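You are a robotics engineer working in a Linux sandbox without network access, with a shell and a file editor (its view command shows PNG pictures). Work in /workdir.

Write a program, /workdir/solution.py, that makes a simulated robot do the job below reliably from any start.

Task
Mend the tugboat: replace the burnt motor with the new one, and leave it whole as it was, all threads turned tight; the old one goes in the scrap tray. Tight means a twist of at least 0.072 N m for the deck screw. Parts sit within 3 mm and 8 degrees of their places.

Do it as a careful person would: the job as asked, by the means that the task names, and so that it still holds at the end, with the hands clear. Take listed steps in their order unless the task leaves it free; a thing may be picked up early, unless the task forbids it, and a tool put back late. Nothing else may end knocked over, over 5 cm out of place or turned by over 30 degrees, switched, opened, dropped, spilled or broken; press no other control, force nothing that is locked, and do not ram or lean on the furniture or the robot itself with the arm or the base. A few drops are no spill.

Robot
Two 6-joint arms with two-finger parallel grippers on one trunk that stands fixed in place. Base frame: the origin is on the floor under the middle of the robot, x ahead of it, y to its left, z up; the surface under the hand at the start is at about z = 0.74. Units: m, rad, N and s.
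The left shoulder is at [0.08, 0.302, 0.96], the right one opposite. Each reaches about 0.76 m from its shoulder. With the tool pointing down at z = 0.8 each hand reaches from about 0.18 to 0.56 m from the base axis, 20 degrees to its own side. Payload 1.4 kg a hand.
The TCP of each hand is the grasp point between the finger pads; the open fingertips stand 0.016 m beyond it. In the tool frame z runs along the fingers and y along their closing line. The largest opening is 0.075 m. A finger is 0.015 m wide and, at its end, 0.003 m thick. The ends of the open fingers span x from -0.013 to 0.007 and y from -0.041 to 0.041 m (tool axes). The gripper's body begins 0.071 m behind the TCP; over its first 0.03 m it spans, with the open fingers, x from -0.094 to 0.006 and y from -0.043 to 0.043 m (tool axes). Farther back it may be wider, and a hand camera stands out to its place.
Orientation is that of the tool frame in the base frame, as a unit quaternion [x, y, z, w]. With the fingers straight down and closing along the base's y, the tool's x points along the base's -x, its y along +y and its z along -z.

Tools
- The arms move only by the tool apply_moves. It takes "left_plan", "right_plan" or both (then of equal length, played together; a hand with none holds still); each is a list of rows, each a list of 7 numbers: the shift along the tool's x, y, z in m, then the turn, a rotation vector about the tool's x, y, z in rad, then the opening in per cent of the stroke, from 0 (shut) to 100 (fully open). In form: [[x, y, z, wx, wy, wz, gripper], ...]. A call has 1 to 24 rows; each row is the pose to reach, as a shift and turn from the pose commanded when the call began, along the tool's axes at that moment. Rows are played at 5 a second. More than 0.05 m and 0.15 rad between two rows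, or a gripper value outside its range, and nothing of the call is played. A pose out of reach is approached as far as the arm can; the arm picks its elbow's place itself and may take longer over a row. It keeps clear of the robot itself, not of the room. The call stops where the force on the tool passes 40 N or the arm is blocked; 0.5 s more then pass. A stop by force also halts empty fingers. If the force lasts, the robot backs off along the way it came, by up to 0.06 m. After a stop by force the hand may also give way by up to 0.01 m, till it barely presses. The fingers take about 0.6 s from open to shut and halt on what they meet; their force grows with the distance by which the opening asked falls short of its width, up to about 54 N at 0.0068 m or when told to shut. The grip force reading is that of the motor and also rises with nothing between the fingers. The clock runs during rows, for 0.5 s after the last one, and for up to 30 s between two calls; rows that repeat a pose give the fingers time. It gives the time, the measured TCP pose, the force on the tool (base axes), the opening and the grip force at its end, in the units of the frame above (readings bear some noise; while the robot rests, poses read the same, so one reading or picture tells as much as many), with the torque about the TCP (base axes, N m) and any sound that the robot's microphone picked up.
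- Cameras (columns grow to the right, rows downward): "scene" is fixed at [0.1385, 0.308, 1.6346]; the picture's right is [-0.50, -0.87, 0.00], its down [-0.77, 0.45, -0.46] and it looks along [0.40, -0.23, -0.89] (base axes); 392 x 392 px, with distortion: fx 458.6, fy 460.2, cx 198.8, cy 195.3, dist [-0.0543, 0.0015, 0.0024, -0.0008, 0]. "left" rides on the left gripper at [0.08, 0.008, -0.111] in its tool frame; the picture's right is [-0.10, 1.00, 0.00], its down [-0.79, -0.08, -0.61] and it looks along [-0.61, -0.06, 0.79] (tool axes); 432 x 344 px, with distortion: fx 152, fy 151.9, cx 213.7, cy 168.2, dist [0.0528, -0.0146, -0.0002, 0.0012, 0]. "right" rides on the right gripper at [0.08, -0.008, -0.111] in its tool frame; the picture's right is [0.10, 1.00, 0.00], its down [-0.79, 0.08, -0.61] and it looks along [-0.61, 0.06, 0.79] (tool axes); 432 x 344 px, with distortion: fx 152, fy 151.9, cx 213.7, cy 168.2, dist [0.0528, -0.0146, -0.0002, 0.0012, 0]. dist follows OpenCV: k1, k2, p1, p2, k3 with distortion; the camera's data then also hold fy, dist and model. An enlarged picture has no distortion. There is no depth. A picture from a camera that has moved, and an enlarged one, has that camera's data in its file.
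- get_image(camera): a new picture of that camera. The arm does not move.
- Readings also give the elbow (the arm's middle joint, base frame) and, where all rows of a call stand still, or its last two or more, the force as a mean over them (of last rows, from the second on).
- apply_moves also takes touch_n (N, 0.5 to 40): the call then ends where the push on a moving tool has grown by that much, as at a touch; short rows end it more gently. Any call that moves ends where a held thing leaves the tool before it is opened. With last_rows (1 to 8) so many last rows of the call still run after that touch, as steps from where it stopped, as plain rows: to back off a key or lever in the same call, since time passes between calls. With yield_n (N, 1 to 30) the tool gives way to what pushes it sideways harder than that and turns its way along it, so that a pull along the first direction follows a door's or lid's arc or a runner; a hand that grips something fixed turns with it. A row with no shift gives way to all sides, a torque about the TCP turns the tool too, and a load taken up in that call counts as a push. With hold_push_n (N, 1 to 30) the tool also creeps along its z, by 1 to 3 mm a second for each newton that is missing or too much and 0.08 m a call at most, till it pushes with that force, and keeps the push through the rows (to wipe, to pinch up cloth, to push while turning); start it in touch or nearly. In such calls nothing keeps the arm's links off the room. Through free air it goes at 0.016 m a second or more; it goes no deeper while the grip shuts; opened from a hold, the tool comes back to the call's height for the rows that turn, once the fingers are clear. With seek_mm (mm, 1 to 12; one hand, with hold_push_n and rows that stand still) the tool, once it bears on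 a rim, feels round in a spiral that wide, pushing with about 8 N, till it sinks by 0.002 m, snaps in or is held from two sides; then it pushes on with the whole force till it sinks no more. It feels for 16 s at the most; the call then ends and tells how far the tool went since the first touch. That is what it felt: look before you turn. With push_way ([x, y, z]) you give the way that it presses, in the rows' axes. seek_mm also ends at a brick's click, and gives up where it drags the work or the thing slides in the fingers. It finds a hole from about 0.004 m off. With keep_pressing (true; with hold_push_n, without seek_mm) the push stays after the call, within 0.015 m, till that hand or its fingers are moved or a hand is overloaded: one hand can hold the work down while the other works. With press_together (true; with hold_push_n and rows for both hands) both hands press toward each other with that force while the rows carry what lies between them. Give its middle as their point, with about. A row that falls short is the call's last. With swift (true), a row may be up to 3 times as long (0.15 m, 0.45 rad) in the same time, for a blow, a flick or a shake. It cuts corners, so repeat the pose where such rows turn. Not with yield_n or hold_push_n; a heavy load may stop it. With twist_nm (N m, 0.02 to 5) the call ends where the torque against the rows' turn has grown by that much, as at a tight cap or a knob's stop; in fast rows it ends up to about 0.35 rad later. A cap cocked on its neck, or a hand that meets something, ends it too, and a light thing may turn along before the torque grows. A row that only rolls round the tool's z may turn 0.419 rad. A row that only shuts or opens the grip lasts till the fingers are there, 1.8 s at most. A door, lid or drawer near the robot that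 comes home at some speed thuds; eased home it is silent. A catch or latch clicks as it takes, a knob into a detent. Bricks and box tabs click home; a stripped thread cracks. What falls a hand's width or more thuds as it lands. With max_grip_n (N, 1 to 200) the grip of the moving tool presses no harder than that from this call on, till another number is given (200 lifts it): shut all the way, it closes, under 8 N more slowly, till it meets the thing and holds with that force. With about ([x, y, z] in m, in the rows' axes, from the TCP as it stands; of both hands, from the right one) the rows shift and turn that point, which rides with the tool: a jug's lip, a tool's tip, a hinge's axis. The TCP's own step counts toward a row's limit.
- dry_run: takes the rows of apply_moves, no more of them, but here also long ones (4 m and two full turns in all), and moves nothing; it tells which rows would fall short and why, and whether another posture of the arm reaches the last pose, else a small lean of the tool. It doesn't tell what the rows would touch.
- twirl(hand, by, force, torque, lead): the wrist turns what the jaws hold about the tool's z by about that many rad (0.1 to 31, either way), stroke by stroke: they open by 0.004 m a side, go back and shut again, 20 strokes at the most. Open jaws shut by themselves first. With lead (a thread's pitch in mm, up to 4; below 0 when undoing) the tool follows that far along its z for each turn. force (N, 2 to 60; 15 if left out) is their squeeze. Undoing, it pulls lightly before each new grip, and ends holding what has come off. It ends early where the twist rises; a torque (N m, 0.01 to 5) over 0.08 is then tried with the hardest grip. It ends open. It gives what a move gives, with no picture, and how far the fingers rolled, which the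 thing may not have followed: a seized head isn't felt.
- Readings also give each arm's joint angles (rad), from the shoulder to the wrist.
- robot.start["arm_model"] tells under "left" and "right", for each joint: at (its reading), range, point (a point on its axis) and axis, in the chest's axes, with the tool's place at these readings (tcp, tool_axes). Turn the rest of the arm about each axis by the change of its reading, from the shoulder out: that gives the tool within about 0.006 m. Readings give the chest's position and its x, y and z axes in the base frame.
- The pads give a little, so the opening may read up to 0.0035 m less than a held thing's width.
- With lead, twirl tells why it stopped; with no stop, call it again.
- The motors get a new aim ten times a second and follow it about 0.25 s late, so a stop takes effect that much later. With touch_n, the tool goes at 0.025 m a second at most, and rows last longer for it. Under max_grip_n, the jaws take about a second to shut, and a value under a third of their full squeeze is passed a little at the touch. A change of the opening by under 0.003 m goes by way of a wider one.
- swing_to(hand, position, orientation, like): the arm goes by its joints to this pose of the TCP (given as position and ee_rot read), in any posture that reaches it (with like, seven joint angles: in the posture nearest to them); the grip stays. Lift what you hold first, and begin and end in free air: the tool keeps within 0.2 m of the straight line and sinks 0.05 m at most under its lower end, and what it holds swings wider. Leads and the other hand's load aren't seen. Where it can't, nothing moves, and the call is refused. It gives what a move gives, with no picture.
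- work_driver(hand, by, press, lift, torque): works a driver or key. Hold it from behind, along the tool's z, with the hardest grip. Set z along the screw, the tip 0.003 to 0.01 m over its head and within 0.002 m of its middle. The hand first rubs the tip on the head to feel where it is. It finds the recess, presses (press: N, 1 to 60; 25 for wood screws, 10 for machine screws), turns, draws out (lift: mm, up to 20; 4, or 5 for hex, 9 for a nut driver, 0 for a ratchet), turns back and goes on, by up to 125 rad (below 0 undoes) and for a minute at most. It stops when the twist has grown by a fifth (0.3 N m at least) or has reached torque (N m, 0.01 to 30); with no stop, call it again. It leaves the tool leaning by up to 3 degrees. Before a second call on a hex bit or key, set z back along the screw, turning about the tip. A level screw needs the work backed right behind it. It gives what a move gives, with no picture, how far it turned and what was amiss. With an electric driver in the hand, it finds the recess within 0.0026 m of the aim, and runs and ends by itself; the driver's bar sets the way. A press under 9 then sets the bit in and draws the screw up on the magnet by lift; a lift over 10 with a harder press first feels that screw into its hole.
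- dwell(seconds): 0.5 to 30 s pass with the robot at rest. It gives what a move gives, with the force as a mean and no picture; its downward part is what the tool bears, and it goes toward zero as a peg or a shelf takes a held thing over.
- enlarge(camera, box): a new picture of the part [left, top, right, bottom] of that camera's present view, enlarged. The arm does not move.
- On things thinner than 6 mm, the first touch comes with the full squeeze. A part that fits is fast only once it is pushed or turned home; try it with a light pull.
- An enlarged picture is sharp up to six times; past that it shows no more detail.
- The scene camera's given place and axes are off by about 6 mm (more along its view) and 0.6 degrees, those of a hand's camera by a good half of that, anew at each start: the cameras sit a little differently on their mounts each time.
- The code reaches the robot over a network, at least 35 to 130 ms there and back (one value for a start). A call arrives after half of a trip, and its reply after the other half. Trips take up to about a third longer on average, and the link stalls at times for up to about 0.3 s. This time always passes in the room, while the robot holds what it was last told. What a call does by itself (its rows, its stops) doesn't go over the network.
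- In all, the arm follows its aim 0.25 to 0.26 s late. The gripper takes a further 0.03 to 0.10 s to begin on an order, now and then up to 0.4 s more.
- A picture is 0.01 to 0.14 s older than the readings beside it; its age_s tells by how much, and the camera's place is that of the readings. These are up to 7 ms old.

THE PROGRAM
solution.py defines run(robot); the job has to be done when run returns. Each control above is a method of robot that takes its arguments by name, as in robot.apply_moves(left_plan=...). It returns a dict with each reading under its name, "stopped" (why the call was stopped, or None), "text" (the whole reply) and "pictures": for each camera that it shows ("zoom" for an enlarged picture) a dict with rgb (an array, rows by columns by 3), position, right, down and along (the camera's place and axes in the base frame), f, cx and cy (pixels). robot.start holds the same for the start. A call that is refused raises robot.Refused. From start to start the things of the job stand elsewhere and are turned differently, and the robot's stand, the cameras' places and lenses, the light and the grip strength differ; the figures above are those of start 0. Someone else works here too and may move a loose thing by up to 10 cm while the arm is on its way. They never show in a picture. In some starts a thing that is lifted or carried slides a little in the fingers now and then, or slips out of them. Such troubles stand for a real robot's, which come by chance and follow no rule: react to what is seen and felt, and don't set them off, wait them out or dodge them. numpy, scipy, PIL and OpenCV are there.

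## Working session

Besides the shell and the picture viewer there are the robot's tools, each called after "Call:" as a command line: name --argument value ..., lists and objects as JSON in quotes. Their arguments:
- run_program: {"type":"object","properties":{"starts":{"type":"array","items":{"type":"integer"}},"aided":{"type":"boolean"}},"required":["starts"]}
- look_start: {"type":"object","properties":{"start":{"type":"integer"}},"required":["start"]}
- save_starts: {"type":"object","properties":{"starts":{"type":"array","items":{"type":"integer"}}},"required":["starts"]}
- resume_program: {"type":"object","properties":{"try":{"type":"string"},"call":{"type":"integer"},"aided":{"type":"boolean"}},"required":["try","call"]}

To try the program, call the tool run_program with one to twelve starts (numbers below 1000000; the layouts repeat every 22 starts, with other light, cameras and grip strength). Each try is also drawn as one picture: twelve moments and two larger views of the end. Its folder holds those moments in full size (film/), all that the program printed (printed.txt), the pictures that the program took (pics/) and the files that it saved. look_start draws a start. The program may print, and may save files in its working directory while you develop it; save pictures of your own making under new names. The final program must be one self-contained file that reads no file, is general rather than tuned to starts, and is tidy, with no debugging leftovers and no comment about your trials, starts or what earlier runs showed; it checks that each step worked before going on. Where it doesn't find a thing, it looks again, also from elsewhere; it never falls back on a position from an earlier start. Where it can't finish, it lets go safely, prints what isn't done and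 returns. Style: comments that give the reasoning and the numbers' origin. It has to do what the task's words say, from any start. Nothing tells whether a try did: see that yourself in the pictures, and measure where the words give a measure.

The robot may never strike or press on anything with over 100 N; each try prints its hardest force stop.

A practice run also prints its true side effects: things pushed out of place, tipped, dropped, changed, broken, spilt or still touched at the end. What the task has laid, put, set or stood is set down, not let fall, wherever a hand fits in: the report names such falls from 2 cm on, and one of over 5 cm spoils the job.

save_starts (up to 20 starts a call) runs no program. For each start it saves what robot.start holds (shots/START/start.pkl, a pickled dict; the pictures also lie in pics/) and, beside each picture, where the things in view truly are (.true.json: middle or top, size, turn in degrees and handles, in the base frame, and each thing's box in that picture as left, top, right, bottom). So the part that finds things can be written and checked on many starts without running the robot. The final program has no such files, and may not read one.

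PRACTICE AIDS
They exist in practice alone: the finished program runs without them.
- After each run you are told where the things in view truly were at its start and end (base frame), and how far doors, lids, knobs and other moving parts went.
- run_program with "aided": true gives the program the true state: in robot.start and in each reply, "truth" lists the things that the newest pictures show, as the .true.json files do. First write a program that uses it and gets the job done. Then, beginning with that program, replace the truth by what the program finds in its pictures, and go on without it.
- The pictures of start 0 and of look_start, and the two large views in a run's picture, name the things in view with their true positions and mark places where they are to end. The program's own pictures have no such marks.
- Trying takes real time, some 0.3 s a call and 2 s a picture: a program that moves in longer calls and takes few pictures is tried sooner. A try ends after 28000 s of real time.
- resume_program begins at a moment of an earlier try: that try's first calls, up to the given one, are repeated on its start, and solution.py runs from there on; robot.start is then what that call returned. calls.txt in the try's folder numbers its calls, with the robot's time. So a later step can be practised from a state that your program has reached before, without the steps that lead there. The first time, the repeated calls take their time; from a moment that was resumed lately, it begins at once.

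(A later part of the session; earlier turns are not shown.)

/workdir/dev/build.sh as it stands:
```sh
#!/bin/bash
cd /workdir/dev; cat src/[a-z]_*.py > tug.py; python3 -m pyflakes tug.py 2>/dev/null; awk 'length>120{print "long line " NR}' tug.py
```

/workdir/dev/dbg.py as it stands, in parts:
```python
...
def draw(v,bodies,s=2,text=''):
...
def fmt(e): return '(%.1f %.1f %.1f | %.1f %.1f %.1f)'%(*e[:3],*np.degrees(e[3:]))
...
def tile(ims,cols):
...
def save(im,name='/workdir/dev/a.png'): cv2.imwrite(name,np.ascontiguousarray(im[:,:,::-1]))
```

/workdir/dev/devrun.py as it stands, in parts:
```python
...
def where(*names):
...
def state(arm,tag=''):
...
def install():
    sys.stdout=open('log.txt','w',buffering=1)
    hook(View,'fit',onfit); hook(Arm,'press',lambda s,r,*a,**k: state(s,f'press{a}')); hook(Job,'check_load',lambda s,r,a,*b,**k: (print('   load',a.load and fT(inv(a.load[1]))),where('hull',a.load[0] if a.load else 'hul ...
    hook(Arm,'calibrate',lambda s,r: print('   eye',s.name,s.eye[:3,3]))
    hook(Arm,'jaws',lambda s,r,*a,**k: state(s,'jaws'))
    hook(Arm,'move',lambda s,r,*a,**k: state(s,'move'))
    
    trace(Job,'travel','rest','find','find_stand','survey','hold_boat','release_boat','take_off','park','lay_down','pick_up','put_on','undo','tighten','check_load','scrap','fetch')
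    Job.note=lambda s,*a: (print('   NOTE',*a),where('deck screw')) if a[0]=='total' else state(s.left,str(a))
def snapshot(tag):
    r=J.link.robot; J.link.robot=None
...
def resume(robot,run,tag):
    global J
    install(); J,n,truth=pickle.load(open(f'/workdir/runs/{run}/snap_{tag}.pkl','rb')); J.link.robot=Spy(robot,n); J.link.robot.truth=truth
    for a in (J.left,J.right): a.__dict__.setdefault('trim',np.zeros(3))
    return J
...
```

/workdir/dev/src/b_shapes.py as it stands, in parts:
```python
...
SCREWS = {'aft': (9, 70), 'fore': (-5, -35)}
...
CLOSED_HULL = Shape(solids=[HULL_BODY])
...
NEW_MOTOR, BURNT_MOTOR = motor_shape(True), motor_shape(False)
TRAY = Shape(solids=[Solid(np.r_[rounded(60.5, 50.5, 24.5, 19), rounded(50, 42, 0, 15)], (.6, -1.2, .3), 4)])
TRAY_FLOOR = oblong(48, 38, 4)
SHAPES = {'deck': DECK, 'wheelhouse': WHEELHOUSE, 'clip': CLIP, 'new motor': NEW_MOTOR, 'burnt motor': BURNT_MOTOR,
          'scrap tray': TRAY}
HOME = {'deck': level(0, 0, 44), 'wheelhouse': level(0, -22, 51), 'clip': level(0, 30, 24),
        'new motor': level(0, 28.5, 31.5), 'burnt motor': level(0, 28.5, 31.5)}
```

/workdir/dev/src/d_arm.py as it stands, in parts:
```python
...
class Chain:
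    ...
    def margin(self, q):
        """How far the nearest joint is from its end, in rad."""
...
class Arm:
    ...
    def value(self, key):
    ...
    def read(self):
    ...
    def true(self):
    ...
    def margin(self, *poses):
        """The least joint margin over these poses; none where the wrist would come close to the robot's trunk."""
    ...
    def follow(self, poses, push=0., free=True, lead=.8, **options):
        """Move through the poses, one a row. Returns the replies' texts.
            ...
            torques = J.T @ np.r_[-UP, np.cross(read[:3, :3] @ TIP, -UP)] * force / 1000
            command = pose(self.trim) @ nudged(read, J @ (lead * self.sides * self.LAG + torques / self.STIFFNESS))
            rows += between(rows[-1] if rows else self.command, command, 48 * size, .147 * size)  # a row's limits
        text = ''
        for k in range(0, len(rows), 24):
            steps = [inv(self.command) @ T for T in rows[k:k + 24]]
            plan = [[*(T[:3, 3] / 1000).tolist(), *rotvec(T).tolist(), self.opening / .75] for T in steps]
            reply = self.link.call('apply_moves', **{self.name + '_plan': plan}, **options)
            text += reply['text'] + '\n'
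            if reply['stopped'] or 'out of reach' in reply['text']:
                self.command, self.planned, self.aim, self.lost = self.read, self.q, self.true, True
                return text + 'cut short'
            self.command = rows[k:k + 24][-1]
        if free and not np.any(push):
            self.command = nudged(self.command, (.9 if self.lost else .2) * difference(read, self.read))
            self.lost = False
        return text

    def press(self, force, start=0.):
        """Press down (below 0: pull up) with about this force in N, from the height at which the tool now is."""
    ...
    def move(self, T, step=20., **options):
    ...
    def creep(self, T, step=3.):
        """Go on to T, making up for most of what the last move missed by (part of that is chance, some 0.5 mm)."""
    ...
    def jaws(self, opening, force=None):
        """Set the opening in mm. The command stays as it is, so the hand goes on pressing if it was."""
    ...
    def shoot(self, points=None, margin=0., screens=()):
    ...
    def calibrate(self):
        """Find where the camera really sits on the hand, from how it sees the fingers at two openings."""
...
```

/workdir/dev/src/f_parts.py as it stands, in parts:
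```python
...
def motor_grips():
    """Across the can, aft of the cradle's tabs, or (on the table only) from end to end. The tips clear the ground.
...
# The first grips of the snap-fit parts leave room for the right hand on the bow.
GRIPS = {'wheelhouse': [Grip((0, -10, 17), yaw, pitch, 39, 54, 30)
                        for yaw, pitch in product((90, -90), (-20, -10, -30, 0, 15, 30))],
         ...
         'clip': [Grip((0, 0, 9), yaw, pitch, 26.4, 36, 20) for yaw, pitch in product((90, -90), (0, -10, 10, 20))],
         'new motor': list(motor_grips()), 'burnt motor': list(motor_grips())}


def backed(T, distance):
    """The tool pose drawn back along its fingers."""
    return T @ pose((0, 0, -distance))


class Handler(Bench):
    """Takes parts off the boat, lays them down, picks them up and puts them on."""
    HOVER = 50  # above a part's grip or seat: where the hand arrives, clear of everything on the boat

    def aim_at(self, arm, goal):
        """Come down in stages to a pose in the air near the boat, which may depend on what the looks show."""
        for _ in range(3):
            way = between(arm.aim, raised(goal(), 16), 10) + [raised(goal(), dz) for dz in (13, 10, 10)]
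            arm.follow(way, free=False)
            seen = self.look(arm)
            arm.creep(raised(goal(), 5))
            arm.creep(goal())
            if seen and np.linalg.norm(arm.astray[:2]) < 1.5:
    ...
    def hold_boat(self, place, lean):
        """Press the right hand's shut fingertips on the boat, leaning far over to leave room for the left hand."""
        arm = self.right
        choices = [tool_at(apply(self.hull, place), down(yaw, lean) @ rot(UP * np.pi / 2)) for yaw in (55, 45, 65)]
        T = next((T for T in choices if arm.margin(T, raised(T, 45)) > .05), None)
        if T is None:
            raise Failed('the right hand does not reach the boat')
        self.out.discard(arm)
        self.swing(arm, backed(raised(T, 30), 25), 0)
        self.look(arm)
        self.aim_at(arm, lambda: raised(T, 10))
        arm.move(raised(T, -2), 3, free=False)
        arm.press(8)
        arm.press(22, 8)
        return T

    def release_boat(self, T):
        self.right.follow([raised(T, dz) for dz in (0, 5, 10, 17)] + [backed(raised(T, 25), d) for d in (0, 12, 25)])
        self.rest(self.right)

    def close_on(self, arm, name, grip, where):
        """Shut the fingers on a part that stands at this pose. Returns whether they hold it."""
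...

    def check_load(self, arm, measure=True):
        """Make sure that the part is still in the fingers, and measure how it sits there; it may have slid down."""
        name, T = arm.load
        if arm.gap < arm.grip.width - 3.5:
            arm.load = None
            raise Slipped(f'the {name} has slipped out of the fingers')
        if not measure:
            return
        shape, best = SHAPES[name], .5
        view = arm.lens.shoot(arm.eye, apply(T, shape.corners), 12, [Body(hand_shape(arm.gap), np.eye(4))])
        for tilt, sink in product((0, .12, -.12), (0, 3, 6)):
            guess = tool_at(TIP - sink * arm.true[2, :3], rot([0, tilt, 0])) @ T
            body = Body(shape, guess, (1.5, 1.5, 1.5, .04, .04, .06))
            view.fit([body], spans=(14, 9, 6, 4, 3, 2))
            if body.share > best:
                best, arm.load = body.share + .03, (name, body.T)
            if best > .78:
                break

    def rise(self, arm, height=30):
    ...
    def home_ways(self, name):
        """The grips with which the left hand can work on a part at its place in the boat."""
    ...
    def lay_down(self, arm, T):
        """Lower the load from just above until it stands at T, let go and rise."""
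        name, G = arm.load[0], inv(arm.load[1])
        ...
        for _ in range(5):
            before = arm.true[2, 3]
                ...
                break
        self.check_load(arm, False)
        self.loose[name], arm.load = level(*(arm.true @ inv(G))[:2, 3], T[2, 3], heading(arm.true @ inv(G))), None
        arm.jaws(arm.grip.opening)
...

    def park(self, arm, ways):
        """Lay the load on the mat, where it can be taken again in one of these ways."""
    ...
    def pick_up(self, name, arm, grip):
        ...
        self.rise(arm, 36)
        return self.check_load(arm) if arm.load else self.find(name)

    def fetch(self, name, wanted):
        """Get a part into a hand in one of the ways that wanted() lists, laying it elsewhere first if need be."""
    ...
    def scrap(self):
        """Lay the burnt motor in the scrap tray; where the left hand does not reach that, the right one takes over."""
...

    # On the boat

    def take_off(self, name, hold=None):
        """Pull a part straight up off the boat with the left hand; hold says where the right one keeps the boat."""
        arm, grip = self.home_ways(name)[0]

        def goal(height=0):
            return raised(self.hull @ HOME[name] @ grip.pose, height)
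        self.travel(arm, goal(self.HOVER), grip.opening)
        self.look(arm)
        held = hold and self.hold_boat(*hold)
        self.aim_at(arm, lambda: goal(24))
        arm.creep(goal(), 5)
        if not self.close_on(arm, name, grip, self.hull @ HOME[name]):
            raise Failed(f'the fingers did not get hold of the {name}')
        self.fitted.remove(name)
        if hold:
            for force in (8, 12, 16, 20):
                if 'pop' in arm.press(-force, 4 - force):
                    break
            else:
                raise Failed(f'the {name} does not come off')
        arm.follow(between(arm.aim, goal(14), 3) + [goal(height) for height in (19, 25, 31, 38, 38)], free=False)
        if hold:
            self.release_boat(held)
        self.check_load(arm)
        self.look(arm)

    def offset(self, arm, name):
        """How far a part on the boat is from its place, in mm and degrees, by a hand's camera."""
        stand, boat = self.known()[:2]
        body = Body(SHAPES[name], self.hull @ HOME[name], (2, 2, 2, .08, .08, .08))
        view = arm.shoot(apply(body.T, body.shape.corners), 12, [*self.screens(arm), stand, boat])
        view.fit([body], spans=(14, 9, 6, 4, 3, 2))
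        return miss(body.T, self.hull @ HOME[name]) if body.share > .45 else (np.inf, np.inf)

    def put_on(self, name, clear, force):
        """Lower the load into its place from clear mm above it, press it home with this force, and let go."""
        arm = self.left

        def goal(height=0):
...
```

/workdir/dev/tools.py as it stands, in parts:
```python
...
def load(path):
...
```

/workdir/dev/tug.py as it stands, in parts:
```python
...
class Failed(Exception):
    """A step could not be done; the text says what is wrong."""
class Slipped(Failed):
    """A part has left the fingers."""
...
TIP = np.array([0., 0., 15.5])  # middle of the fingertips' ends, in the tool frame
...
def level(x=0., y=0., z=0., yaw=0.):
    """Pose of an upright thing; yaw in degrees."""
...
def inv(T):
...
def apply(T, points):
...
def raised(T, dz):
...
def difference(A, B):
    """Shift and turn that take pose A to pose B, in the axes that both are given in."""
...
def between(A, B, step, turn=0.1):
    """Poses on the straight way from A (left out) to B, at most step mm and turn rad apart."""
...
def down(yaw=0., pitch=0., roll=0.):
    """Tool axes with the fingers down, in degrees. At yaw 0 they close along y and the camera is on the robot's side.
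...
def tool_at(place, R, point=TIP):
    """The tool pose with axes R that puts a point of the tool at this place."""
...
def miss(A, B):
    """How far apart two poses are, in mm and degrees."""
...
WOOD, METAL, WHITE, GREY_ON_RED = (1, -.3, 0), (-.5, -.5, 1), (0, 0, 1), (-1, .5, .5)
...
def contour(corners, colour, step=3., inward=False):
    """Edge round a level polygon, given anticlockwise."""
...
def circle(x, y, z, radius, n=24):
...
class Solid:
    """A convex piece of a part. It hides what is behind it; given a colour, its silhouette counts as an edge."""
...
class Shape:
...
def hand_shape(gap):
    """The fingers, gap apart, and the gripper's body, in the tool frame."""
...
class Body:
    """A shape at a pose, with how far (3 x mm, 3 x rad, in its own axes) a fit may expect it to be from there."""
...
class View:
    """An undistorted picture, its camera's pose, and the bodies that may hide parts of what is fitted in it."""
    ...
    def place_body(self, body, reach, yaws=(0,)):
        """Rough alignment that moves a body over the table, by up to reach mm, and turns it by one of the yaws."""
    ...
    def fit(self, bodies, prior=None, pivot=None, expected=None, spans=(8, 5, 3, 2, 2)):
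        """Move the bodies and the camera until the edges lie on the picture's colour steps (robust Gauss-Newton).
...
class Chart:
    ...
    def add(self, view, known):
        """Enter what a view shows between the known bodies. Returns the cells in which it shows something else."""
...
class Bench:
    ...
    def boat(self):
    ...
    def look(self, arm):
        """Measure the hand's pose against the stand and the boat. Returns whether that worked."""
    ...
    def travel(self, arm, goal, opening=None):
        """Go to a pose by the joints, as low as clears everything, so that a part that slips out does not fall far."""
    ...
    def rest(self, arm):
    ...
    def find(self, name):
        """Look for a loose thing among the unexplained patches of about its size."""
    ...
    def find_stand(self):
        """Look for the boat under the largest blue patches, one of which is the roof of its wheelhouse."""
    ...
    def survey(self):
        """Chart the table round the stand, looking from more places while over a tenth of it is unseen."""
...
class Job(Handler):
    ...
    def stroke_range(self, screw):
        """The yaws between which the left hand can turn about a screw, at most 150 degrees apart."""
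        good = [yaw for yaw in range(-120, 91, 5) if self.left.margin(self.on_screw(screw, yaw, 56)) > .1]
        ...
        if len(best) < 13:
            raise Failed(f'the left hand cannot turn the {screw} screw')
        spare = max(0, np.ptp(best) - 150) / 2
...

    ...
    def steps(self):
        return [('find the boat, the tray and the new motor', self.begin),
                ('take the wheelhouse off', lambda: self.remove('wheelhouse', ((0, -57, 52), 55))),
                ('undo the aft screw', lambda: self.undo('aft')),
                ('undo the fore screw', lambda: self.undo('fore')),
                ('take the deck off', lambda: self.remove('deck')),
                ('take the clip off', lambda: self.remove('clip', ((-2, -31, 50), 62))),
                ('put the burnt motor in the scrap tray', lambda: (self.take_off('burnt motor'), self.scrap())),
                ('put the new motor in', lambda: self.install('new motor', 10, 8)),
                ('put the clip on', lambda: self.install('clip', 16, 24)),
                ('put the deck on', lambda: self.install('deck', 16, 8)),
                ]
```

```bash
cd /workdir; cat dev/mont.py; cat runs/039_start6/solution.py; cat runs/039_start6/printed.txt | head -50; python3 dev/mont.py dev/a.png 3 0.75 runs/039_start6/h00.png runs/039_start6/h04.png runs/039_start6/h08.png runs/039_start6/h12.png runs/039_start6/h13.png runs/039_start6/h99.png
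```

```text
import sys
from PIL import Image, ImageDraw
def mont(files,out,cols=4,scale=1.0):
    ims=[Image.open(f).convert('RGB') for f in files]
    ims=[i.resize((int(i.width*scale),int(i.height*scale)),Image.LANCZOS) if scale!=1 else i for i in ims]
    w=max(i.width for i in ims);h=max(i.height for i in ims)
    rows=(len(ims)+cols-1)//cols
    W=Image.new('RGB',(w*cols,h*rows))
    for k,i in enumerate(ims):
        W.paste(i,(w*(k%cols),h*(k//cols)))
        ImageDraw.Draw(W).text((w*(k%cols)+3,h*(k//cols)+3),'/'.join(files[k].split('/')[-3::2]),fill=(255,0,255))
    W.save(out)
if __name__=='__main__':
    mont(sys.argv[4:],sys.argv[1],int(sys.argv[2]),float(sys.argv[3]))
import sys; sys.path.insert(0,'/workdir/dev')
import devrun as D
from dbg import *
def run(robot):
    J=D.resume(robot,'038_start6',9); arm=J.left; screw='aft'
    lo,hi=J.stroke_range(screw); D.say(lo,hi)
    J.travel(arm,J.on_screw(screw,lo,95),J.SCREW_OPENING); J.look(arm); arm.move(J.on_screw(screw,lo,68),10); J.look(arm)
    def truth():
        t=[t for t in D.spy().truth['deck screw'] if t['centre'][1]>.2]
        return t and (t[0]['at'],t[0]['yaw'],t[0]['tilt'],np.array(t[0]['foot_top_z'])*1000-740)
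    yaw=lo; M=[]
    def note(self,tag,*a):
        M.append((tag,apply(arm.true,J.SCREW_POINT)[2].round(1),round(arm.gap,1),round(arm.value('finger_force'),1),arm.value('torque')[2]))
    Job.note=note
    for k,(force,z) in enumerate([(8,55.5)]*3+[(8,53)]*12+[(12,53)]*2+[(16,53),(20,53),(25,53),(30,53),(40,53),(54,53)]):
        J.hop(screw,yaw,hi); yaw=lo
        if k%4==0: J.look(arm)
        D.zoom(arm,apply(J.hull,(*SCREWS[screw],56)),14,f'h{k:02d}')
        M.clear(); t=J.stroke(screw,hi,lo,z,force,4)
        D.say(k,force,round(t),truth(),M)
    J.hop(screw,yaw,hi); D.zoom(arm,apply(J.hull,(*SCREWS[screw],56)),14,'h99'); D.say(truth())
-82.5 67.5
0 8 -148 (479, -113.0, 0, array([48., 59.])) [('shut', np.float64(54.0), 8.3, 12.2, -0.01), ('turned', np.float64(52.9), 8.3, 9.7, 0.07)]
1 8 -149 (485, 98.0, 0, array([47., 58.])) [('shut', np.float64(55.3), 8.3, 19.4, -0.04), ('turned', np.float64(54.2), 8.3, 19.6, 0.06)]
2 8 -149 (491, -50.0, 0, array([47., 58.])) [('shut', np.float64(54.5), 8.3, 11.4, -0.01), ('turned', np.float64(53.5), 8.3, 11.4, 0.09)]
3 8 -149 (497, 161.0, 0, array([47., 58.])) [('shut', np.float64(53.4), 7.9, 44.5, -0.05), ('turned', np.float64(52.9), 7.9, 44.3, 0.09)]
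4 8 -149 (504, 19.0, 0, array([46., 57.])) [('shut', np.float64(53.7), 8.3, 9.8, 0.04), ('turned', np.float64(53.2), 8.3, 9.4, 0.04)]
5 8 -149 (510, -130.0, 0, array([46., 57.])) [('shut', np.float64(53.9), 7.9, 39.4, -0.04), ('turned', np.float64(53.3), 7.9, 39.7, 0.09)]
6 8 -149 (516, 83.0, 0, array([46., 57.])) [('shut', np.float64(54.1), 8.3, 8.9, -0.07), ('turned', np.float64(53.4), 8.3, 9.1, 0.03)]
7 8 -149 (522, -51.0, 0, array([45., 56.])) [('shut', np.float64(54.1), 8.6, 5.3, -0.03), ('turned', np.float64(53.6), 8.6, 4.6, 0.08)]
8 8 -148 (529, 164.0, 0, array([45., 56.])) [('shut', np.float64(54.0), 8.3, 9.4, 0.04), ('turned', np.float64(53.7), 8.3, 9.5, 0.06)]
9 8 -150 (535, 22.0, 0, array([45., 56.])) [('shut', np.float64(54.0), 8.3, 6.9, 0.02), ('turned', np.float64(53.6), 8.6, 7.2, 0.04)]
10 8 -149 (541, -125.0, 0, array([44., 55.])) [('shut', np.float64(53.8), 8.3, 8.7, -0.08), ('turned', np.float64(53.6), 8.3, 8.4, 0.06)]
11 8 -149 (547, 84.0, 0, array([44., 55.])) [('shut', np.float64(53.7), 7.9, 38.4, 0.0), ('turned', np.float64(53.3), 7.9, 39.0, 0.08)]
12 8 -150 (554, 13.0, 0, array([44., 55.])) [('shut', np.float64(54.1), 7.9, 11.9, 0.03), ('turned', np.float64(53.7), 7.6, 42.5, 0.12)]
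13 8 -149 (560, 13.0, 0, array([44., 55.])) [('shut', np.float64(54.0), 7.9, 9.3, -0.06), ('turned', np.float64(53.9), 8.3, 11.6, 0.07)]
14 8 -148 (566, -45.0, 0, array([44., 55.])) [('shut', np.float64(54.4), 7.9, 11.5, -0.08), ('turned', np.float64(53.9), 7.3, 39.9, 0.21)]
15 12 -149 (572, -45.0, 0, array([44., 55.])) [('shut', np.float64(54.1), 8.3, 8.2, -0.05), ('turned', np.float64(54.2), 8.3, 7.5, 0.09)]
16 12 -149 (579, -45.0, 0, array([44., 55.])) [('shut', np.float64(53.7), 7.9, 11.8, 0.03), ('turned', np.float64(53.4), 7.9, 11.0, 0.11)]
17 16 -148 (585, -45.0, 0, array([44., 55.])) [('shut', np.float64(54.0), 7.9, 13.8, -0.09), ('turned', np.float64(53.6), 7.9, 13.5, 0.08)]
18 20 -149 (591, -59.0, 0, array([44., 55.])) [('shut', np.float64(53.9), 7.6, 45.1, -0.02), ('turned', np.float64(53.5), 7.6, 45.5, 0.14)]
19 25 -149 (597, -61.0, 0, array([44., 55.])) [('shut', np.float64(54.0), 7.6, 27.3, -0.04), ('turned', np.float64(53.5), 7.6, 27.4, 0.07)]
20 30 -148 (604, -65.0, 0, array([44., 55.])) [('shut', np.float64(53.6), 7.6, 32.1, 0.02), ('turned', np.float64(53.3), 7.6, 32.7, 0.16)]
21 40 -148 (610, -73.0, 1, array([44., 55.])) [('shut', np.float64(53.8), 7.6, 39.7, 0.02), ('turned', np.float64(53.6), 7.6, 39.1, 0.17)]
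22 54 -147 (616, -128.0, 0, array([44., 55.])) [('shut', np.float64(53.9), 7.3, 58.9, -0.1), ('turned', np.float64(53.4), 7.3, 59.2, 0.27)]
(618, -128.0, 0, array([44., 55.]))
```

View /workdir/dev/a.png

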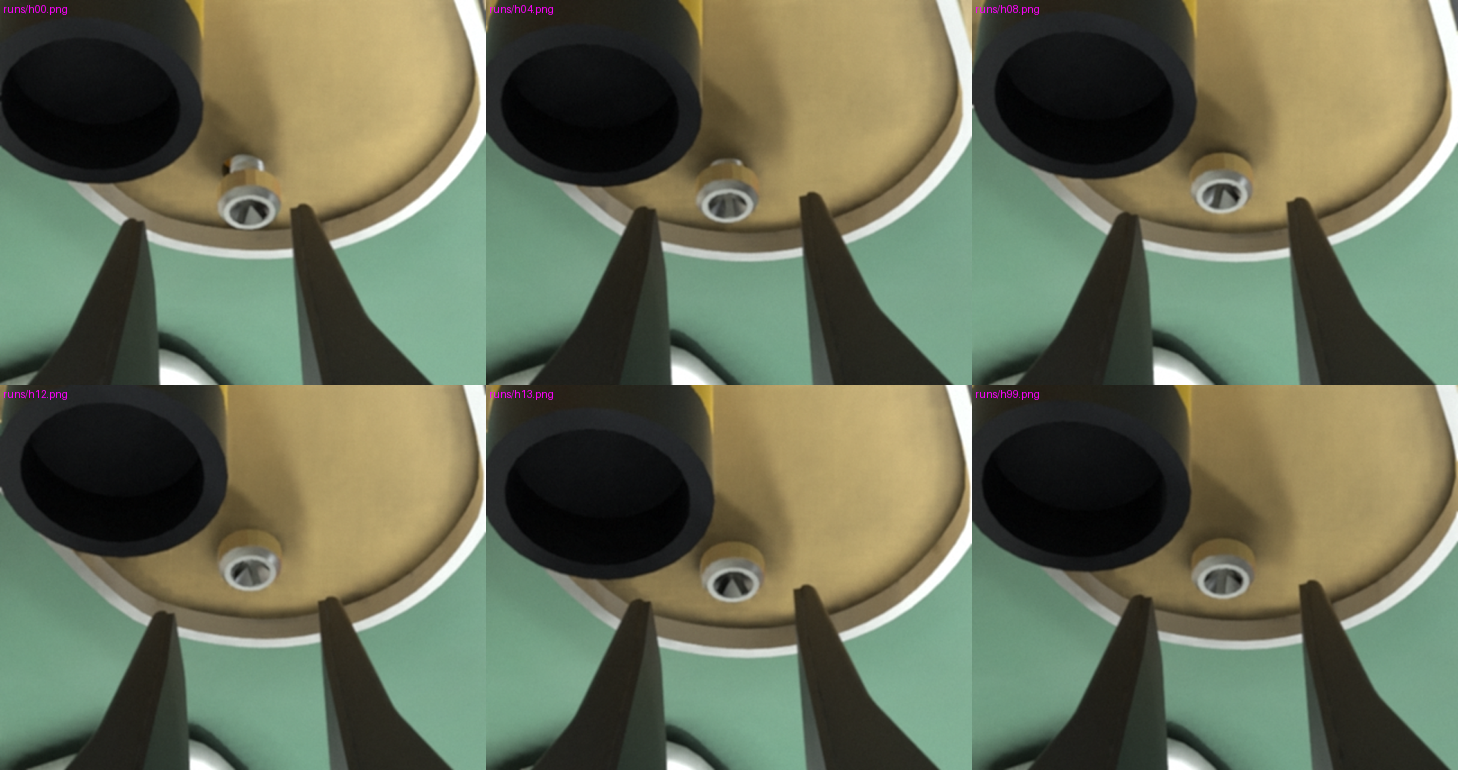

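```bash
cd /workdir/dev; ./build.sh; cat > t.py <<'EOF'
from dbg import *
ims=[]
for r,dz in ((4,0),):
  HEAD=Shape([contour(circle(0,0,-1.2,4),METAL,1.)])
  for k in list(range(0,23,1))+[99]:
    rgb,f,c,cam,hull,tool=pickle.load(open(f'../runs/039_start6/h{k:02d}.pkl','rb'))
    v=View(dict(rgb=rgb,f=f,cx=c[0],cy=c[1]),cam,[Body(hand_shape(20),tool)])
    best=None
    for z in (55,57,59):
        b=Body(HEAD,hull@level(9,70,z),(.5,.5,3,0,0,0))
        v.fit([b],spans=(8,5,3,2))
        if best is None or b.share>best.share: best=b
    print(k,best.matched,best.seen,apply(inv(hull),best.T[:3,3]))
    ims.append(draw(v,[best],1)[100:280,130:310])
save(tile(ims,8))
EOF
python3 t.py
```

```text
0 10 25 [ 9.  70.  59.7]
1 4 25 [ 9.2 70.  60.9]
2 4 25 [ 9.  70.  60.5]
3 11 25 [ 9.3 69.9 60.7]
4 9 25 [ 9.1 70.  58.3]
5 12 25 [ 8.9 70.1 59.6]
6 10 25 [ 9.  70.  58.7]
7 12 25 [ 8.8 70.1 58.8]
8 11 25 [ 8.8 70.1 56.7]
9 12 25 [ 9.  70.  58.3]
10 2 25 [ 9.  70.  54.9]
11 9 25 [ 8.8 70.1 55.4]
12 10 25 [ 8.8 70.1 55.1]
13 11 25 [ 8.9 70.1 57.1]
14 10 25 [ 8.8 70.1 56.3]
15 8 25 [ 8.8 70.1 55.9]
16 10 25 [ 8.8 70.1 55.2]
17 13 25 [ 8.6 70.1 56.4]
18 12 25 [ 8.7 70.1 56.8]
19 10 25 [ 8.8 70.1 56.5]
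20 12 25 [ 8.7 70.1 57. ]
21 13 25 [ 8.7 70.1 58.4]
22 11 25 [ 8.9 70.1 56.3]
99 7 25 [ 8.9 70.1 56.6]
```

View /workdir/dev/a.png

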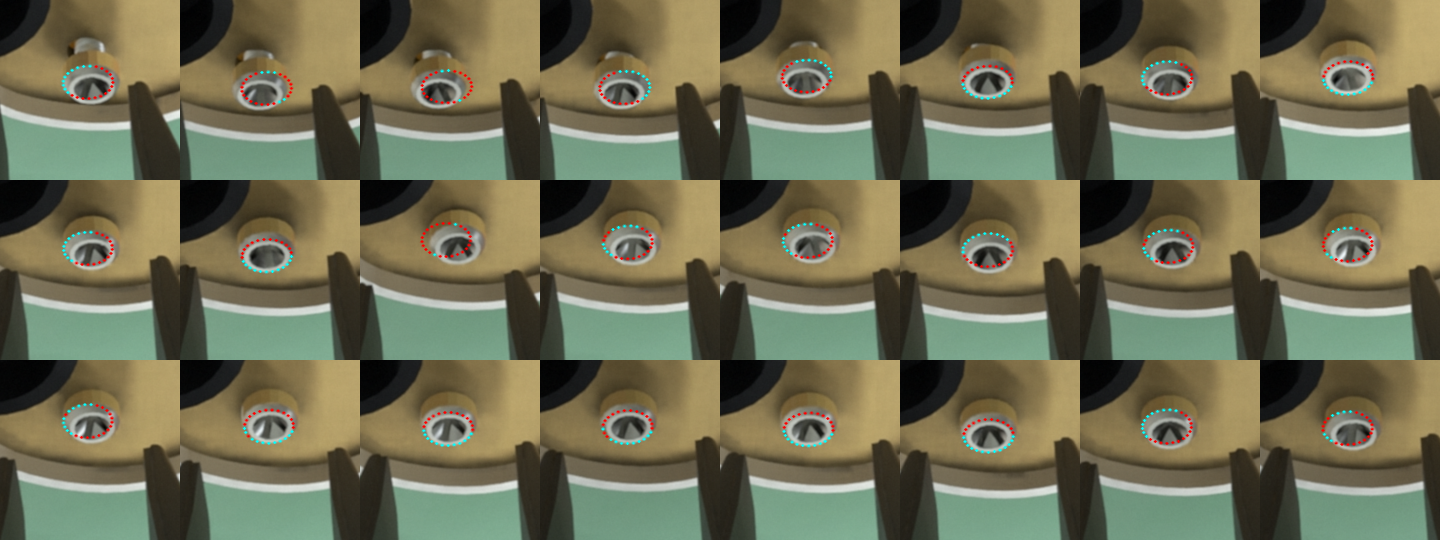

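```bash
cd /workdir/dev; cat > t.py <<'EOF'
from dbg import *
ims=[]
HEAD=Shape(solids=[Solid(np.r_[circle(0,0,-1.3,4.2),circle(0,0,0,3.4)],METAL,1.)])
for k in list(range(0,23,1))+[99]:
    rgb,f,c,cam,hull,tool=pickle.load(open(f'../runs/039_start6/h{k:02d}.pkl','rb'))
    v=View(dict(rgb=rgb,f=f,cx=c[0],cy=c[1]),cam,[Body(hand_shape(20),tool)])
    b=Body(HEAD,hull@level(9,70,57),(1,1,0,0,0,0))
    v.place_body(b,5)
    v.fit([b],spans=(6,4,3,2))
    p=apply(inv(hull),b.T[:3,3]); e=apply(inv(hull),cam[:3,3]); ray=p-e
    s=((np.array([9,70])-e[:2])@ray[:2])/(ray[:2]@ray[:2]); q=e+s*ray
    print(k,b.matched,b.seen,p,q,'tan %.2f'%(np.hypot(*ray[:2])/ray[2]))
    ims.append(draw(v,[b],1)[100:280,130:310])
save(tile(ims,8))
EOF
python3 t.py
```

```text
0 10 27 [ 9.8 73.  57. ] [ 8.5 70.3 59.6] tan -1.19
1 14 27 [12.8 73.5 57. ] [10.5 69.2 61.1] tan -1.18
2 15 27 [12.  73.6 57. ] [ 9.8 69.6 60.8] tan -1.20
3 15 27 [12.3 73.5 57. ] [10.1 69.4 60.9] tan -1.19
4 16 27 [ 9.9 71.9 57. ] [ 9.  70.  58.8] tan -1.19
5 14 27 [10.1 71.7 57. ] [ 9.3 69.9 58.7] tan -1.19
6 15 27 [10.  72.2 57. ] [ 9.  70.  59.1] tan -1.18
7 16 27 [ 8.9 71.3 57. ] [ 8.5 70.2 58. ] tan -1.15
8 16 27 [ 8.5 70.1 57. ] [ 8.5 70.2 56.9] tan -1.15
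9 15 27 [ 8.9 70.7 57. ] [ 8.7 70.1 57.5] tan -1.17
10 16 27 [ 6.7 69.7 57. ] [ 7.1 70.8 55.9] tan -1.11
11 17 27 [ 7.3 69.5 57. ] [ 7.8 70.5 56. ] tan -1.14
12 17 27 [ 7.3 68.9 57. ] [ 8.  70.4 55.5] tan -1.12
13 17 27 [ 8.8 71.1 57. ] [ 8.4 70.2 57.8] tan -1.16
14 16 27 [ 7.7 70.2 57. ] [ 7.9 70.5 56.7] tan -1.16
15 18 27 [ 7.6 69.8 57. ] [ 7.8 70.5 56.4] tan -1.12
16 18 27 [ 7.4 69.1 57. ] [ 8.  70.4 55.7] tan -1.13
17 19 27 [ 7.6 68.8 57. ] [ 8.2 70.3 55.5] tan -1.12
18 19 27 [ 8.  69.3 57. ] [ 8.4 70.2 56.1] tan -1.13
19 19 27 [ 7.8 68.8 57. ] [ 8.4 70.3 55.6] tan -1.13
20 17 27 [ 8.  69.4 57. ] [ 8.4 70.3 56.2] tan -1.14
21 17 27 [ 8.7 70.9 57. ] [ 8.4 70.2 57.6] tan -1.17
22 17 27 [ 8.2 70.1 57. ] [ 8.3 70.3 56.8] tan -1.12
99 16 27 [ 7.8 70.7 57. ] [ 7.8 70.6 57.1] tan -1.16
```

View /workdir/dev/a.png

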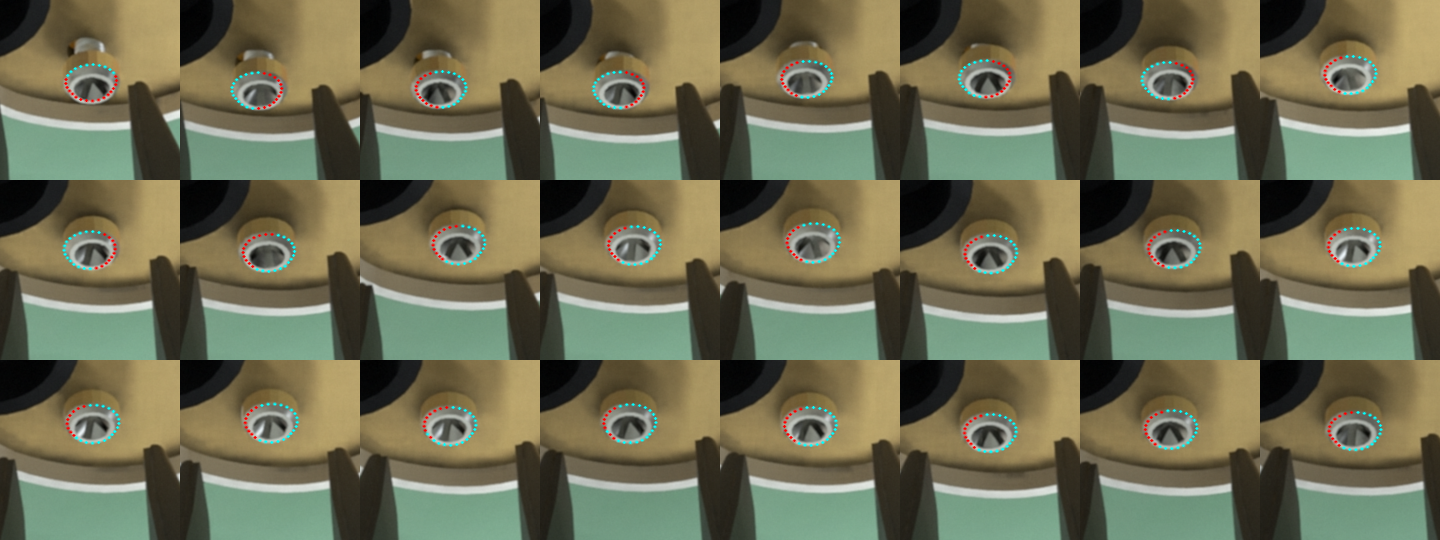

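```bash
cd /workdir/dev; cp -r src /tmp/src_backup_1; python3 - <<'EOF'
import re
def sub(path, old, new, count=1):
    s=open(path).read(); assert s.count(old)>=1, (path, old); open(path,'w').write(s.replace(old,new,count))
sub('src/b_shapes.py', "TRAY = Shape(", "SCREW_CAP = Shape(solids=[Solid(np.r_[circle(0, 0, -1.4, 4.4), circle(0, 0, 0, 3.5)], METAL, 1.)])\nTRAY = Shape(")
# slips are noticed after every move
sub('src/d_arm.py', """            text += reply['text'] + '\\n'
            if reply['stopped'] or 'out of reach' in reply['text']:
                self.command, self.planned, self.aim, self.lost = self.read, self.q, self.true, True
                return text + 'cut short'
            self.command = rows[k:k + 24][-1]
""", """            text += reply['text'] + '\\n'
            self.command = rows[k:k + 24][-1]
            slipped = self.load and self.gap < self.grip.width - 3.5
            if slipped or reply['stopped'] or 'out of reach' in reply['text']:
                self.command, self.planned, self.aim, self.lost = self.read, self.q, self.true, True
                if slipped:
                    raise Slipped(f'the {self.load[0]} has slipped out of the fingers')
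                return text + 'cut short'
""")
s=open('src/f_parts.py').read()
s=s.replace('''    def check_load(self, arm, measure=True):
        """Make sure that the part is still in the fingers, and measure how it sits there; it may have slid down."""
        name, T = arm.load
        if arm.gap < arm.grip.width - 3.5:
            arm.load = None
            raise Slipped(f'the {name} has slipped out of the fingers')
        if not measure:
            return
''','''    def check_load(self, arm):
        """Measure how the part sits in the fingers; it may have slid down."""
        name, T = arm.load
''')
s=s.replace("        self.check_load(arm, False)\n        self.loose[name], arm.load","        self.loose[name], arm.load")
s=s.replace("self.check_load(arm, False)","self.check_load(arm)")
s=s[:s.index("    # On the boat")]+'''    # On the boat

    def take_off(self, name, hold=None, seat=None):
        """Pull a part straight up off the boat with the left hand; hold says where the right one keeps the boat."""
        (arm, grip), seat = self.home_ways(name)[0], HOME[name] if seat is None else seat

        def goal(height=0):
            return raised(self.hull @ seat @ grip.pose, height)
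        self.travel(arm, goal(self.HOVER), grip.opening)
        self.look(arm)
        if hold:
            self.hold_boat(*hold)
        for _ in range(3):
            self.aim_at(arm, lambda: goal(24))
            arm.creep(goal(), 5)
            if self.close_on(arm, name, grip, self.hull @ seat):
                break
            self.rise(arm, 40)
        else:
            raise Failed(f'the fingers do not get hold of the {name}')
        self.fitted.remove(name)
        # The snap fits let go at 10 to 12 N.
        if hold and not any('pop' in arm.press(-force, 4 - force) or arm.true[2, 3] > goal(6)[2, 3]
                            for force in (8, 12, 16, 20, 24)):
            raise Failed(f'the {name} does not come off')
        arm.follow(between(arm.aim, goal(14), 3) + [goal(height) for height in (19, 25, 31, 38, 38)], free=False)
        self.release_boat()
        self.check_load(arm)
        self.look(arm)

    def seat_of(self, arm, name):
        """The pose in the hull of a part that is at or near its place, by a hand's camera; None if it isn't seen."""
        others = [(SHAPES[n], HOME[n]) for n in self.fitted - {name} if name != 'wheelhouse' or n == 'deck']
        screens = [*arm.screens(), *self.screens(arm), Body(CLOSED_HULL, self.hull, riders=others)]
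        start, best = self.hull @ HOME[name], (.45, None)
        view = arm.shoot(apply(start, SHAPES[name].corners), 14, screens)
        for height in (0, 4, 8):
            body = Body(SHAPES[name], raised(start, height), (2, 2, 2, .08, .08, .08))
            view.fit([body], spans=(14, 9, 6, 4, 3, 2))
            if body.share > best[0]:
                best = body.share + .05, inv(self.hull) @ body.T
        return best[1]

    def press_home(self, arm, name):
        """Press the load into its place and ease off again. Returns whether it has gone home."""
        snapped = False
        for force in range(4, 25 if name in SNAP_FITS else 9, 4):
            snapped = 'snap' in arm.press(force, force - 4)
            if snapped:
                break
        arm.press(2, force)
        return snapped or name not in SNAP_FITS

    def put_on(self, name):
        """Lower the load into its place, press it home and let go; one that won't go home is lifted and tried again."""
        arm, clear = self.left, 10 if 'motor' in name else 16  # mm above its seat at which it begins to enter

        def goal(height=0):
            return raised(self.hull @ HOME[name], height) @ inv(arm.load[1])
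        self.travel(arm, goal(self.HOVER - 5))
        for _ in range(5):
            self.look(arm)
            self.check_load(arm)
            self.aim_at(arm, lambda: goal(clear + 3))
            arm.creep(goal(clear - 3), 2)
            arm.move(goal(), 2, free=False)
            self.note('down', name)
            home = self.press_home(arm, name)
            self.look(arm)
            self.check_load(arm)
            self.note('pressed', name, home, difference(self.hull @ HOME[name], arm.true @ arm.load[1]))
            if home and (name in SNAP_FITS or arm.true[2, 3] < goal(2.5)[2, 3]):
                break
            self.rise(arm, 36)
        else:
            raise Failed(f'the {name} does not go into its place')
        arm.load = None
        arm.jaws(arm.grip.opening)
        self.fitted.add(name)
        self.rise(arm, 40)
'''
s=s.replace('''        arm.press(22, 8)
        return T

    def release_boat(self, T):
        self.right.follow([raised(T, dz) for dz in (0, 5, 10, 17)] + [backed(raised(T, 25), d) for d in (0, 12, 25)])
        self.rest(self.right)
''','''        self.holding = T
        arm.press(22, 8)

    def release_boat(self):
        if self.holding is not None:
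            T, self.holding = self.holding, None
            self.right.follow([raised(T, z) for z in (0, 5, 10, 17)] + [backed(raised(T, 25), d) for d in (0, 12, 25)])
            self.rest(self.right)
''')
s=s.replace('''    HOVER = 50  # above a part's grip or seat: where the hand arrives, clear of everything on the boat
''','''    HOVER = 50  # above a part's grip or seat: where the hand arrives, clear of everything on the boat
    holding = None  # the right hand's pose while it keeps the boat down
''')
s=s.replace('''def backed(T, distance):''','''# Where on the hull, and with what lean, the right hand keeps the boat down while these parts are pulled.
SNAP_FITS = {'wheelhouse': ((0, -57, 52), 55), 'clip': ((-2, -31, 50), 62)}


def backed(T, distance):''').replace("list(motor_grips())}\n\n\n# Where","list(motor_grips())}\n# Where")
open('src/f_parts.py','w').write(s)
EOF
cat > src/g_job.py <<'EOF'


# ------------------------------------------------------------------------------------------------------------ the job

class Job(Handler):
    SCREW_PITCH = 20  # degrees of lean that keep the fingers' slanted backs off the funnel
    SCREW_OPENING = 20  # clear of the 8 mm head and of the deck's rim, 15 mm from the aft screw
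    SCREW_POINT = TIP + (3, 0, 0)  # of the leaning fingertips, the part that comes lowest
    THREAD = 1800  # degrees from free to seated: 4 mm of thread with a pitch of 0.8 mm
    FULL_GRIP = 200  # lifts the limit on the grip

    def __init__(self, robot):
        super().__init__(robot)
        self.seated = {}  # how high each screw's head was seen before it was undone

    def begin(self):
        for arm in (self.right, self.left):
            self.rest(arm)
        self.find_stand()
        for arm in (self.right, self.left):
            arm.calibrate()
        self.survey()
        for name in ('scrap tray', 'new motor'):
            self.find(name)

    # Screws

    def on_screw(self, screw, yaw, z):
        return tool_at(apply(self.hull, (*SCREWS[screw], z)), down(yaw, self.SCREW_PITCH), self.SCREW_POINT)

    def stroke_range(self, screw):
        """The yaws between which the left hand can turn about a screw, at most 150 degrees apart."""
        good = [yaw for yaw in range(-120, 91, 5) if self.left.margin(self.on_screw(screw, yaw, 56)) > .1]
        runs = np.split(good, np.flatnonzero(np.diff(good) > 5) + 1)
        best = max(runs, key=len)
        if len(best) < 13:
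            raise Failed(f'the left hand cannot turn the {screw} screw')
        spare = max(0, np.ptp(best) - 150) / 2
        return best[0] + spare, best[-1] - spare

    def reach_screw(self, screw):
        """Bring the left hand over a screw. Returns the yaws between which it will turn."""
        low, high = self.stroke_range(screw)
        self.travel(self.left, self.on_screw(screw, high, 95), self.SCREW_OPENING)
        self.look(self.left)
        self.left.move(self.on_screw(screw, high, 68), 10)
        return low, high

    def arc(self, screw, start, end, z, step=8.):
        count = int(np.ceil(abs(end - start) / step))
        return [self.on_screw(screw, yaw, z) for yaw in np.linspace(start, end, 1 + count)[1:]]

    def hop(self, screw, yaw):
        """Lift the open fingers clear of the head and turn them to this yaw."""
        arm = self.left
        now = np.degrees(np.arctan2(-arm.aim[0, 1], arm.aim[1, 1]))
        poses = [self.on_screw(screw, now, z) for z in (58, 64, 66) if z > apply(arm.aim, self.SCREW_POINT)[2]]
        arm.follow(poses + self.arc(screw, now, yaw, 66, 19) + [self.on_screw(screw, yaw, 63)], swift=True)

    def stroke(self, screw, start, end, z, force, look):
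        """Go down round a screw's head, grip, turn while pressing down, and let go.

        Returns the angle by which the fingers turned while they held it, and the twist against them at the end.
        """
        arm = self.left
        self.hop(screw, start)
        if look:
            self.look(arm)
        arm.follow([self.on_screw(screw, start, z + dz) for dz in (6, 3, 1, 0, 0)], free=False)
        arm.jaws(0, force)
        before, turned, twist = arm.true, 0, 0
        if 6 < arm.gap < 10:
            z = min(z + 1, apply(before, self.SCREW_POINT)[2])
            arm.follow(self.arc(screw, start, end, z), 4.5, free=False)
            turned, twist = abs(np.degrees(difference(before, arm.true)[5])), arm.value('torque')[2]
        self.note('turned', screw, turned, twist)
        arm.jaws(self.SCREW_OPENING)
        return turned, twist

    def head_height(self, screw, yaw):
        """How high a screw's head is: where the line of sight to it passes the screw's axis. None if it isn't seen."""
        arm, axis = self.left, np.array(SCREWS[screw])
        for turn in (0, -25, -50):
            self.hop(screw, yaw + turn)
            self.look(arm)
            cap = Body(SCREW_CAP, self.hull @ level(*axis, 57), (1, 1, 0, 0, 0, 0))
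            view = arm.shoot(cap.T[:3, 3], 14)
            view.place_body(cap, 5)
            view.fit([cap], spans=(6, 4, 3, 2))
            eye, place = apply(inv(self.hull), [view.camera[:3, 3], cap.T[:3, 3]])
            ray = place - eye
            nearest = eye + ray * ((axis - eye[:2]) @ ray[:2]) / (ray[:2] @ ray[:2])
            self.note('head', screw, cap.share, nearest)
            if cap.share > .4 and np.linalg.norm(nearest[:2] - axis) < 2.5:
                return nearest[2]
        raise Failed(f'the {screw} screw is not to be seen in its hole')

    def undo(self, screw):
        """Turn a screw out of its thread; it stays standing in the deck's hole, its head 4 mm higher."""
        low, high = self.reach_screw(screw)
        self.seated[screw], turned, angle, needed = self.head_height(screw, high), 0, 1, self.THREAD + 100
        for count in range(60):
            force = self.FULL_GRIP if turned < 200 else 25
            angle, _ = self.stroke(screw, low, high, 53, force, count % 4 == 0 or not angle)
            turned += angle
            if turned > needed:
                short = self.seated[screw] + 4 - self.head_height(screw, high)
                if short < 1.3:  # about twice the camera's error
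                    return self.rise(self.left)
                needed = turned + min(short, 4) / 4 * self.THREAD
                if needed > 3 * self.THREAD:
                    break
        raise Failed(f'the {screw} screw does not come loose')

    def tighten(self, screw):
        """Run a screw in and go on until the pads slip on its head under the full grip.

        They slip at about 0.19 N m, well over the 0.072 asked for and short of what strips the thread. The joints'
        friction shows in the torque too, so the twist is taken as its rise over the strokes in which the screw ran free.
        """
        low, high = self.reach_screw(screw)
        turned, angle, free, tight = 0, 1, [], 0
        for count in range(60):
            running = turned < .75 * self.THREAD
            z = max(53, 55.5 - 4 * turned / self.THREAD)
            angle, twist = self.stroke(screw, high, low, z, 25 if running else self.FULL_GRIP, count % 4 == 0 or not angle)
            turned += angle
            if angle and running:
                free.append(twist)
            elif angle:
                tight += twist - np.median(free) > .1
            if tight == 2 or turned > 2.5 * self.THREAD:
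                break
        if tight < 2 or self.head_height(screw, high) > self.seated[screw] + 2:
            raise Failed(f'the {screw} screw does not go tight')
        self.rise(self.left)

    # Parts

    def remove(self, name):
        if name in self.fitted:
            self.take_off(name, SNAP_FITS.get(name))
            self.park(self.left, [(self.left, self.left.grip)])

    def scrap_motor(self):
        if 'burnt motor' in self.fitted:
            self.take_off('burnt motor')
        self.scrap()

    def install(self, name):
        """Fetch a part and put it on; take it off again as long as it does not sit within 3 mm and 8 degrees."""
        for _ in range(4):
            if name not in self.fitted:
                self.fetch(name, lambda: self.home_ways(name))
                self.put_on(name)
            self.look(self.left)
            seat = self.seat_of(self.left, name)
            self.note('seat', name, seat is not None and difference(HOME[name], seat))
            if seat is None:
                raise Failed(f'the {name} is not to be seen in its place')
            if (np.array(miss(seat, HOME[name])) < (2.7, 7)).all():
                return
            self.take_off(name, None, seat)
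        raise Failed(f'the {name} does not sit in its place')

    def note(self, *a):
        pass

    def steps(self):
        return [('find the boat, the tray and the new motor', self.begin),
                ('take the wheelhouse off', lambda: self.remove('wheelhouse')),
                ('undo the aft screw', lambda: self.undo('aft')),
                ('undo the fore screw', lambda: self.undo('fore')),
                ('take the deck off', lambda: self.remove('deck')),
                ('take the clip off', lambda: self.remove('clip')),
                ('put the burnt motor in the scrap tray', self.scrap_motor),
                ('put the new motor in', lambda: self.install('new motor')),
                ('put the clip on', lambda: self.install('clip')),
                ('put the deck on', lambda: self.install('deck')),
                ('tighten the aft screw', lambda: self.tighten('aft')),
                ('tighten the fore screw', lambda: self.tighten('fore')),
                ('put the wheelhouse on', lambda: self.install('wheelhouse')),
                ('move the hands clear', lambda: self.rest(self.left))]
EOF
./build.sh
python3 - <<'EOF'
s=open('/workdir/dev/devrun.py').read()
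s=s.replace("""    Job.note=lambda s,*a: (print('   NOTE',*a),where('deck screw')) if a[0]=='total' else state(s.left,str(a))
""","""    def note(s,*a):
        a=[fmt(x) if getattr(x,'shape',0)==(6,) else round(float(x),2) if isinstance(x,float) else x for x in a]
        state(s.left,'NOTE '+' '.join(map(str,a)))
        if a[0] in('turned','head'): where('deck screw')
        if a[0] in('seat','pressed'): where('hull',a[1])
    Job.note=note
""")
s=s.replace("for a in (J.left,J.right): a.__dict__.setdefault('trim',np.zeros(3))","J.__dict__.setdefault('seated',{'aft':55.5,'fore':55.5})")
open('/workdir/dev/devrun.py','w').write(s)
EOF
cat > ../solution.py <<'EOF'
import sys; sys.path.insert(0,'/workdir/dev')
import devrun as D
from dbg import *
def run(robot):
    J=D.resume(robot,'038_start6',9)
    D.steps(10)
EOF
ls /workdir/runs/038_start6/snap*; ls -la /workdir/runs/038_start6/printed.txt; grep SNAP /workdir/runs/038_start6/printed.txt
```

```text
long line 1490
long line 1497
/workdir/runs/038_start6/snap_7.pkl
/workdir/runs/038_start6/snap_8.pkl
/workdir/runs/038_start6/snap_9.pkl
-rw-r--r-- 1 agent agent 117 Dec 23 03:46 /workdir/runs/038_start6/printed.txt
SNAP 7 at call 413 pics 25 clock 797.5
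SNAP 8 at call 443 pics 34 clock 833.4
SNAP 9 at call 469 pics 43 clock 870.6
```

Call:
resume_program --try "038_start6" --call 469 --aided true

```text
start 6: the program ran to its end; ended at 1401 s after 274 calls; force stops 0; side effects: tug house is still touched; picture: runs/041_start6/film.png
truly, at the start (base frame, m): tugboat hull middle [0.565, 0.176, 0.775], turned -90.0 degrees; new motor middle [0.481, 0.088, 0.748], turned -73.0 degrees; boat deck middle [0.565, 0.176, 0.805], turned -90.0 degrees; wheelhouse middle [0.565, 0.154, 0.808], turned -90.0 degrees; scrap tray top [0.555, -0.072, 0.744], turned -87.0 degrees; cross screwdriver middle [0.423, -0.049, 0.755], turned -110.0 degrees; scrap tray middle [0.555, -0.072, 0.752], turned -87.0 degrees
truly, at the end (base frame, m): tugboat hull middle [0.565, 0.175, 0.806], turned -91.0 degrees; boat deck middle [0.565, 0.173, 0.835], turned -90.0 degrees; deck screw middle [0.575, 0.244, 0.821], turned -122.0 degrees; deck screw middle [0.558, 0.138, 0.819], turned -157.0 degrees; wheelhouse middle [0.565, 0.152, 0.838], turned -90.0 degrees; burnt motor middle [0.55, -0.07, 0.752], turned 129.0 degrees; scrap tray top [0.555, -0.072, 0.744], turned -87.0 degrees; scrap tray middle [0.555, -0.072, 0.752], turned -87.0 degrees; cross screwdriver middle [0.423, -0.049, 0.755], turned -110.0 degrees; screw tray middle [0.675, 0.38, 0.746], turned -90.0 degrees; tugboat leaflet middle [0.853, 0.229, 0.873], turned -96.0 degrees
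SNAP 10 at call 560 pics 7 clock 1089.8
SNAP 11 at call 641 pics 14 clock 1281.4
FAIL Failed('the wheelhouse does not go into its place')
SNAP fail at call 743 pics 43 clock 1401.0
```

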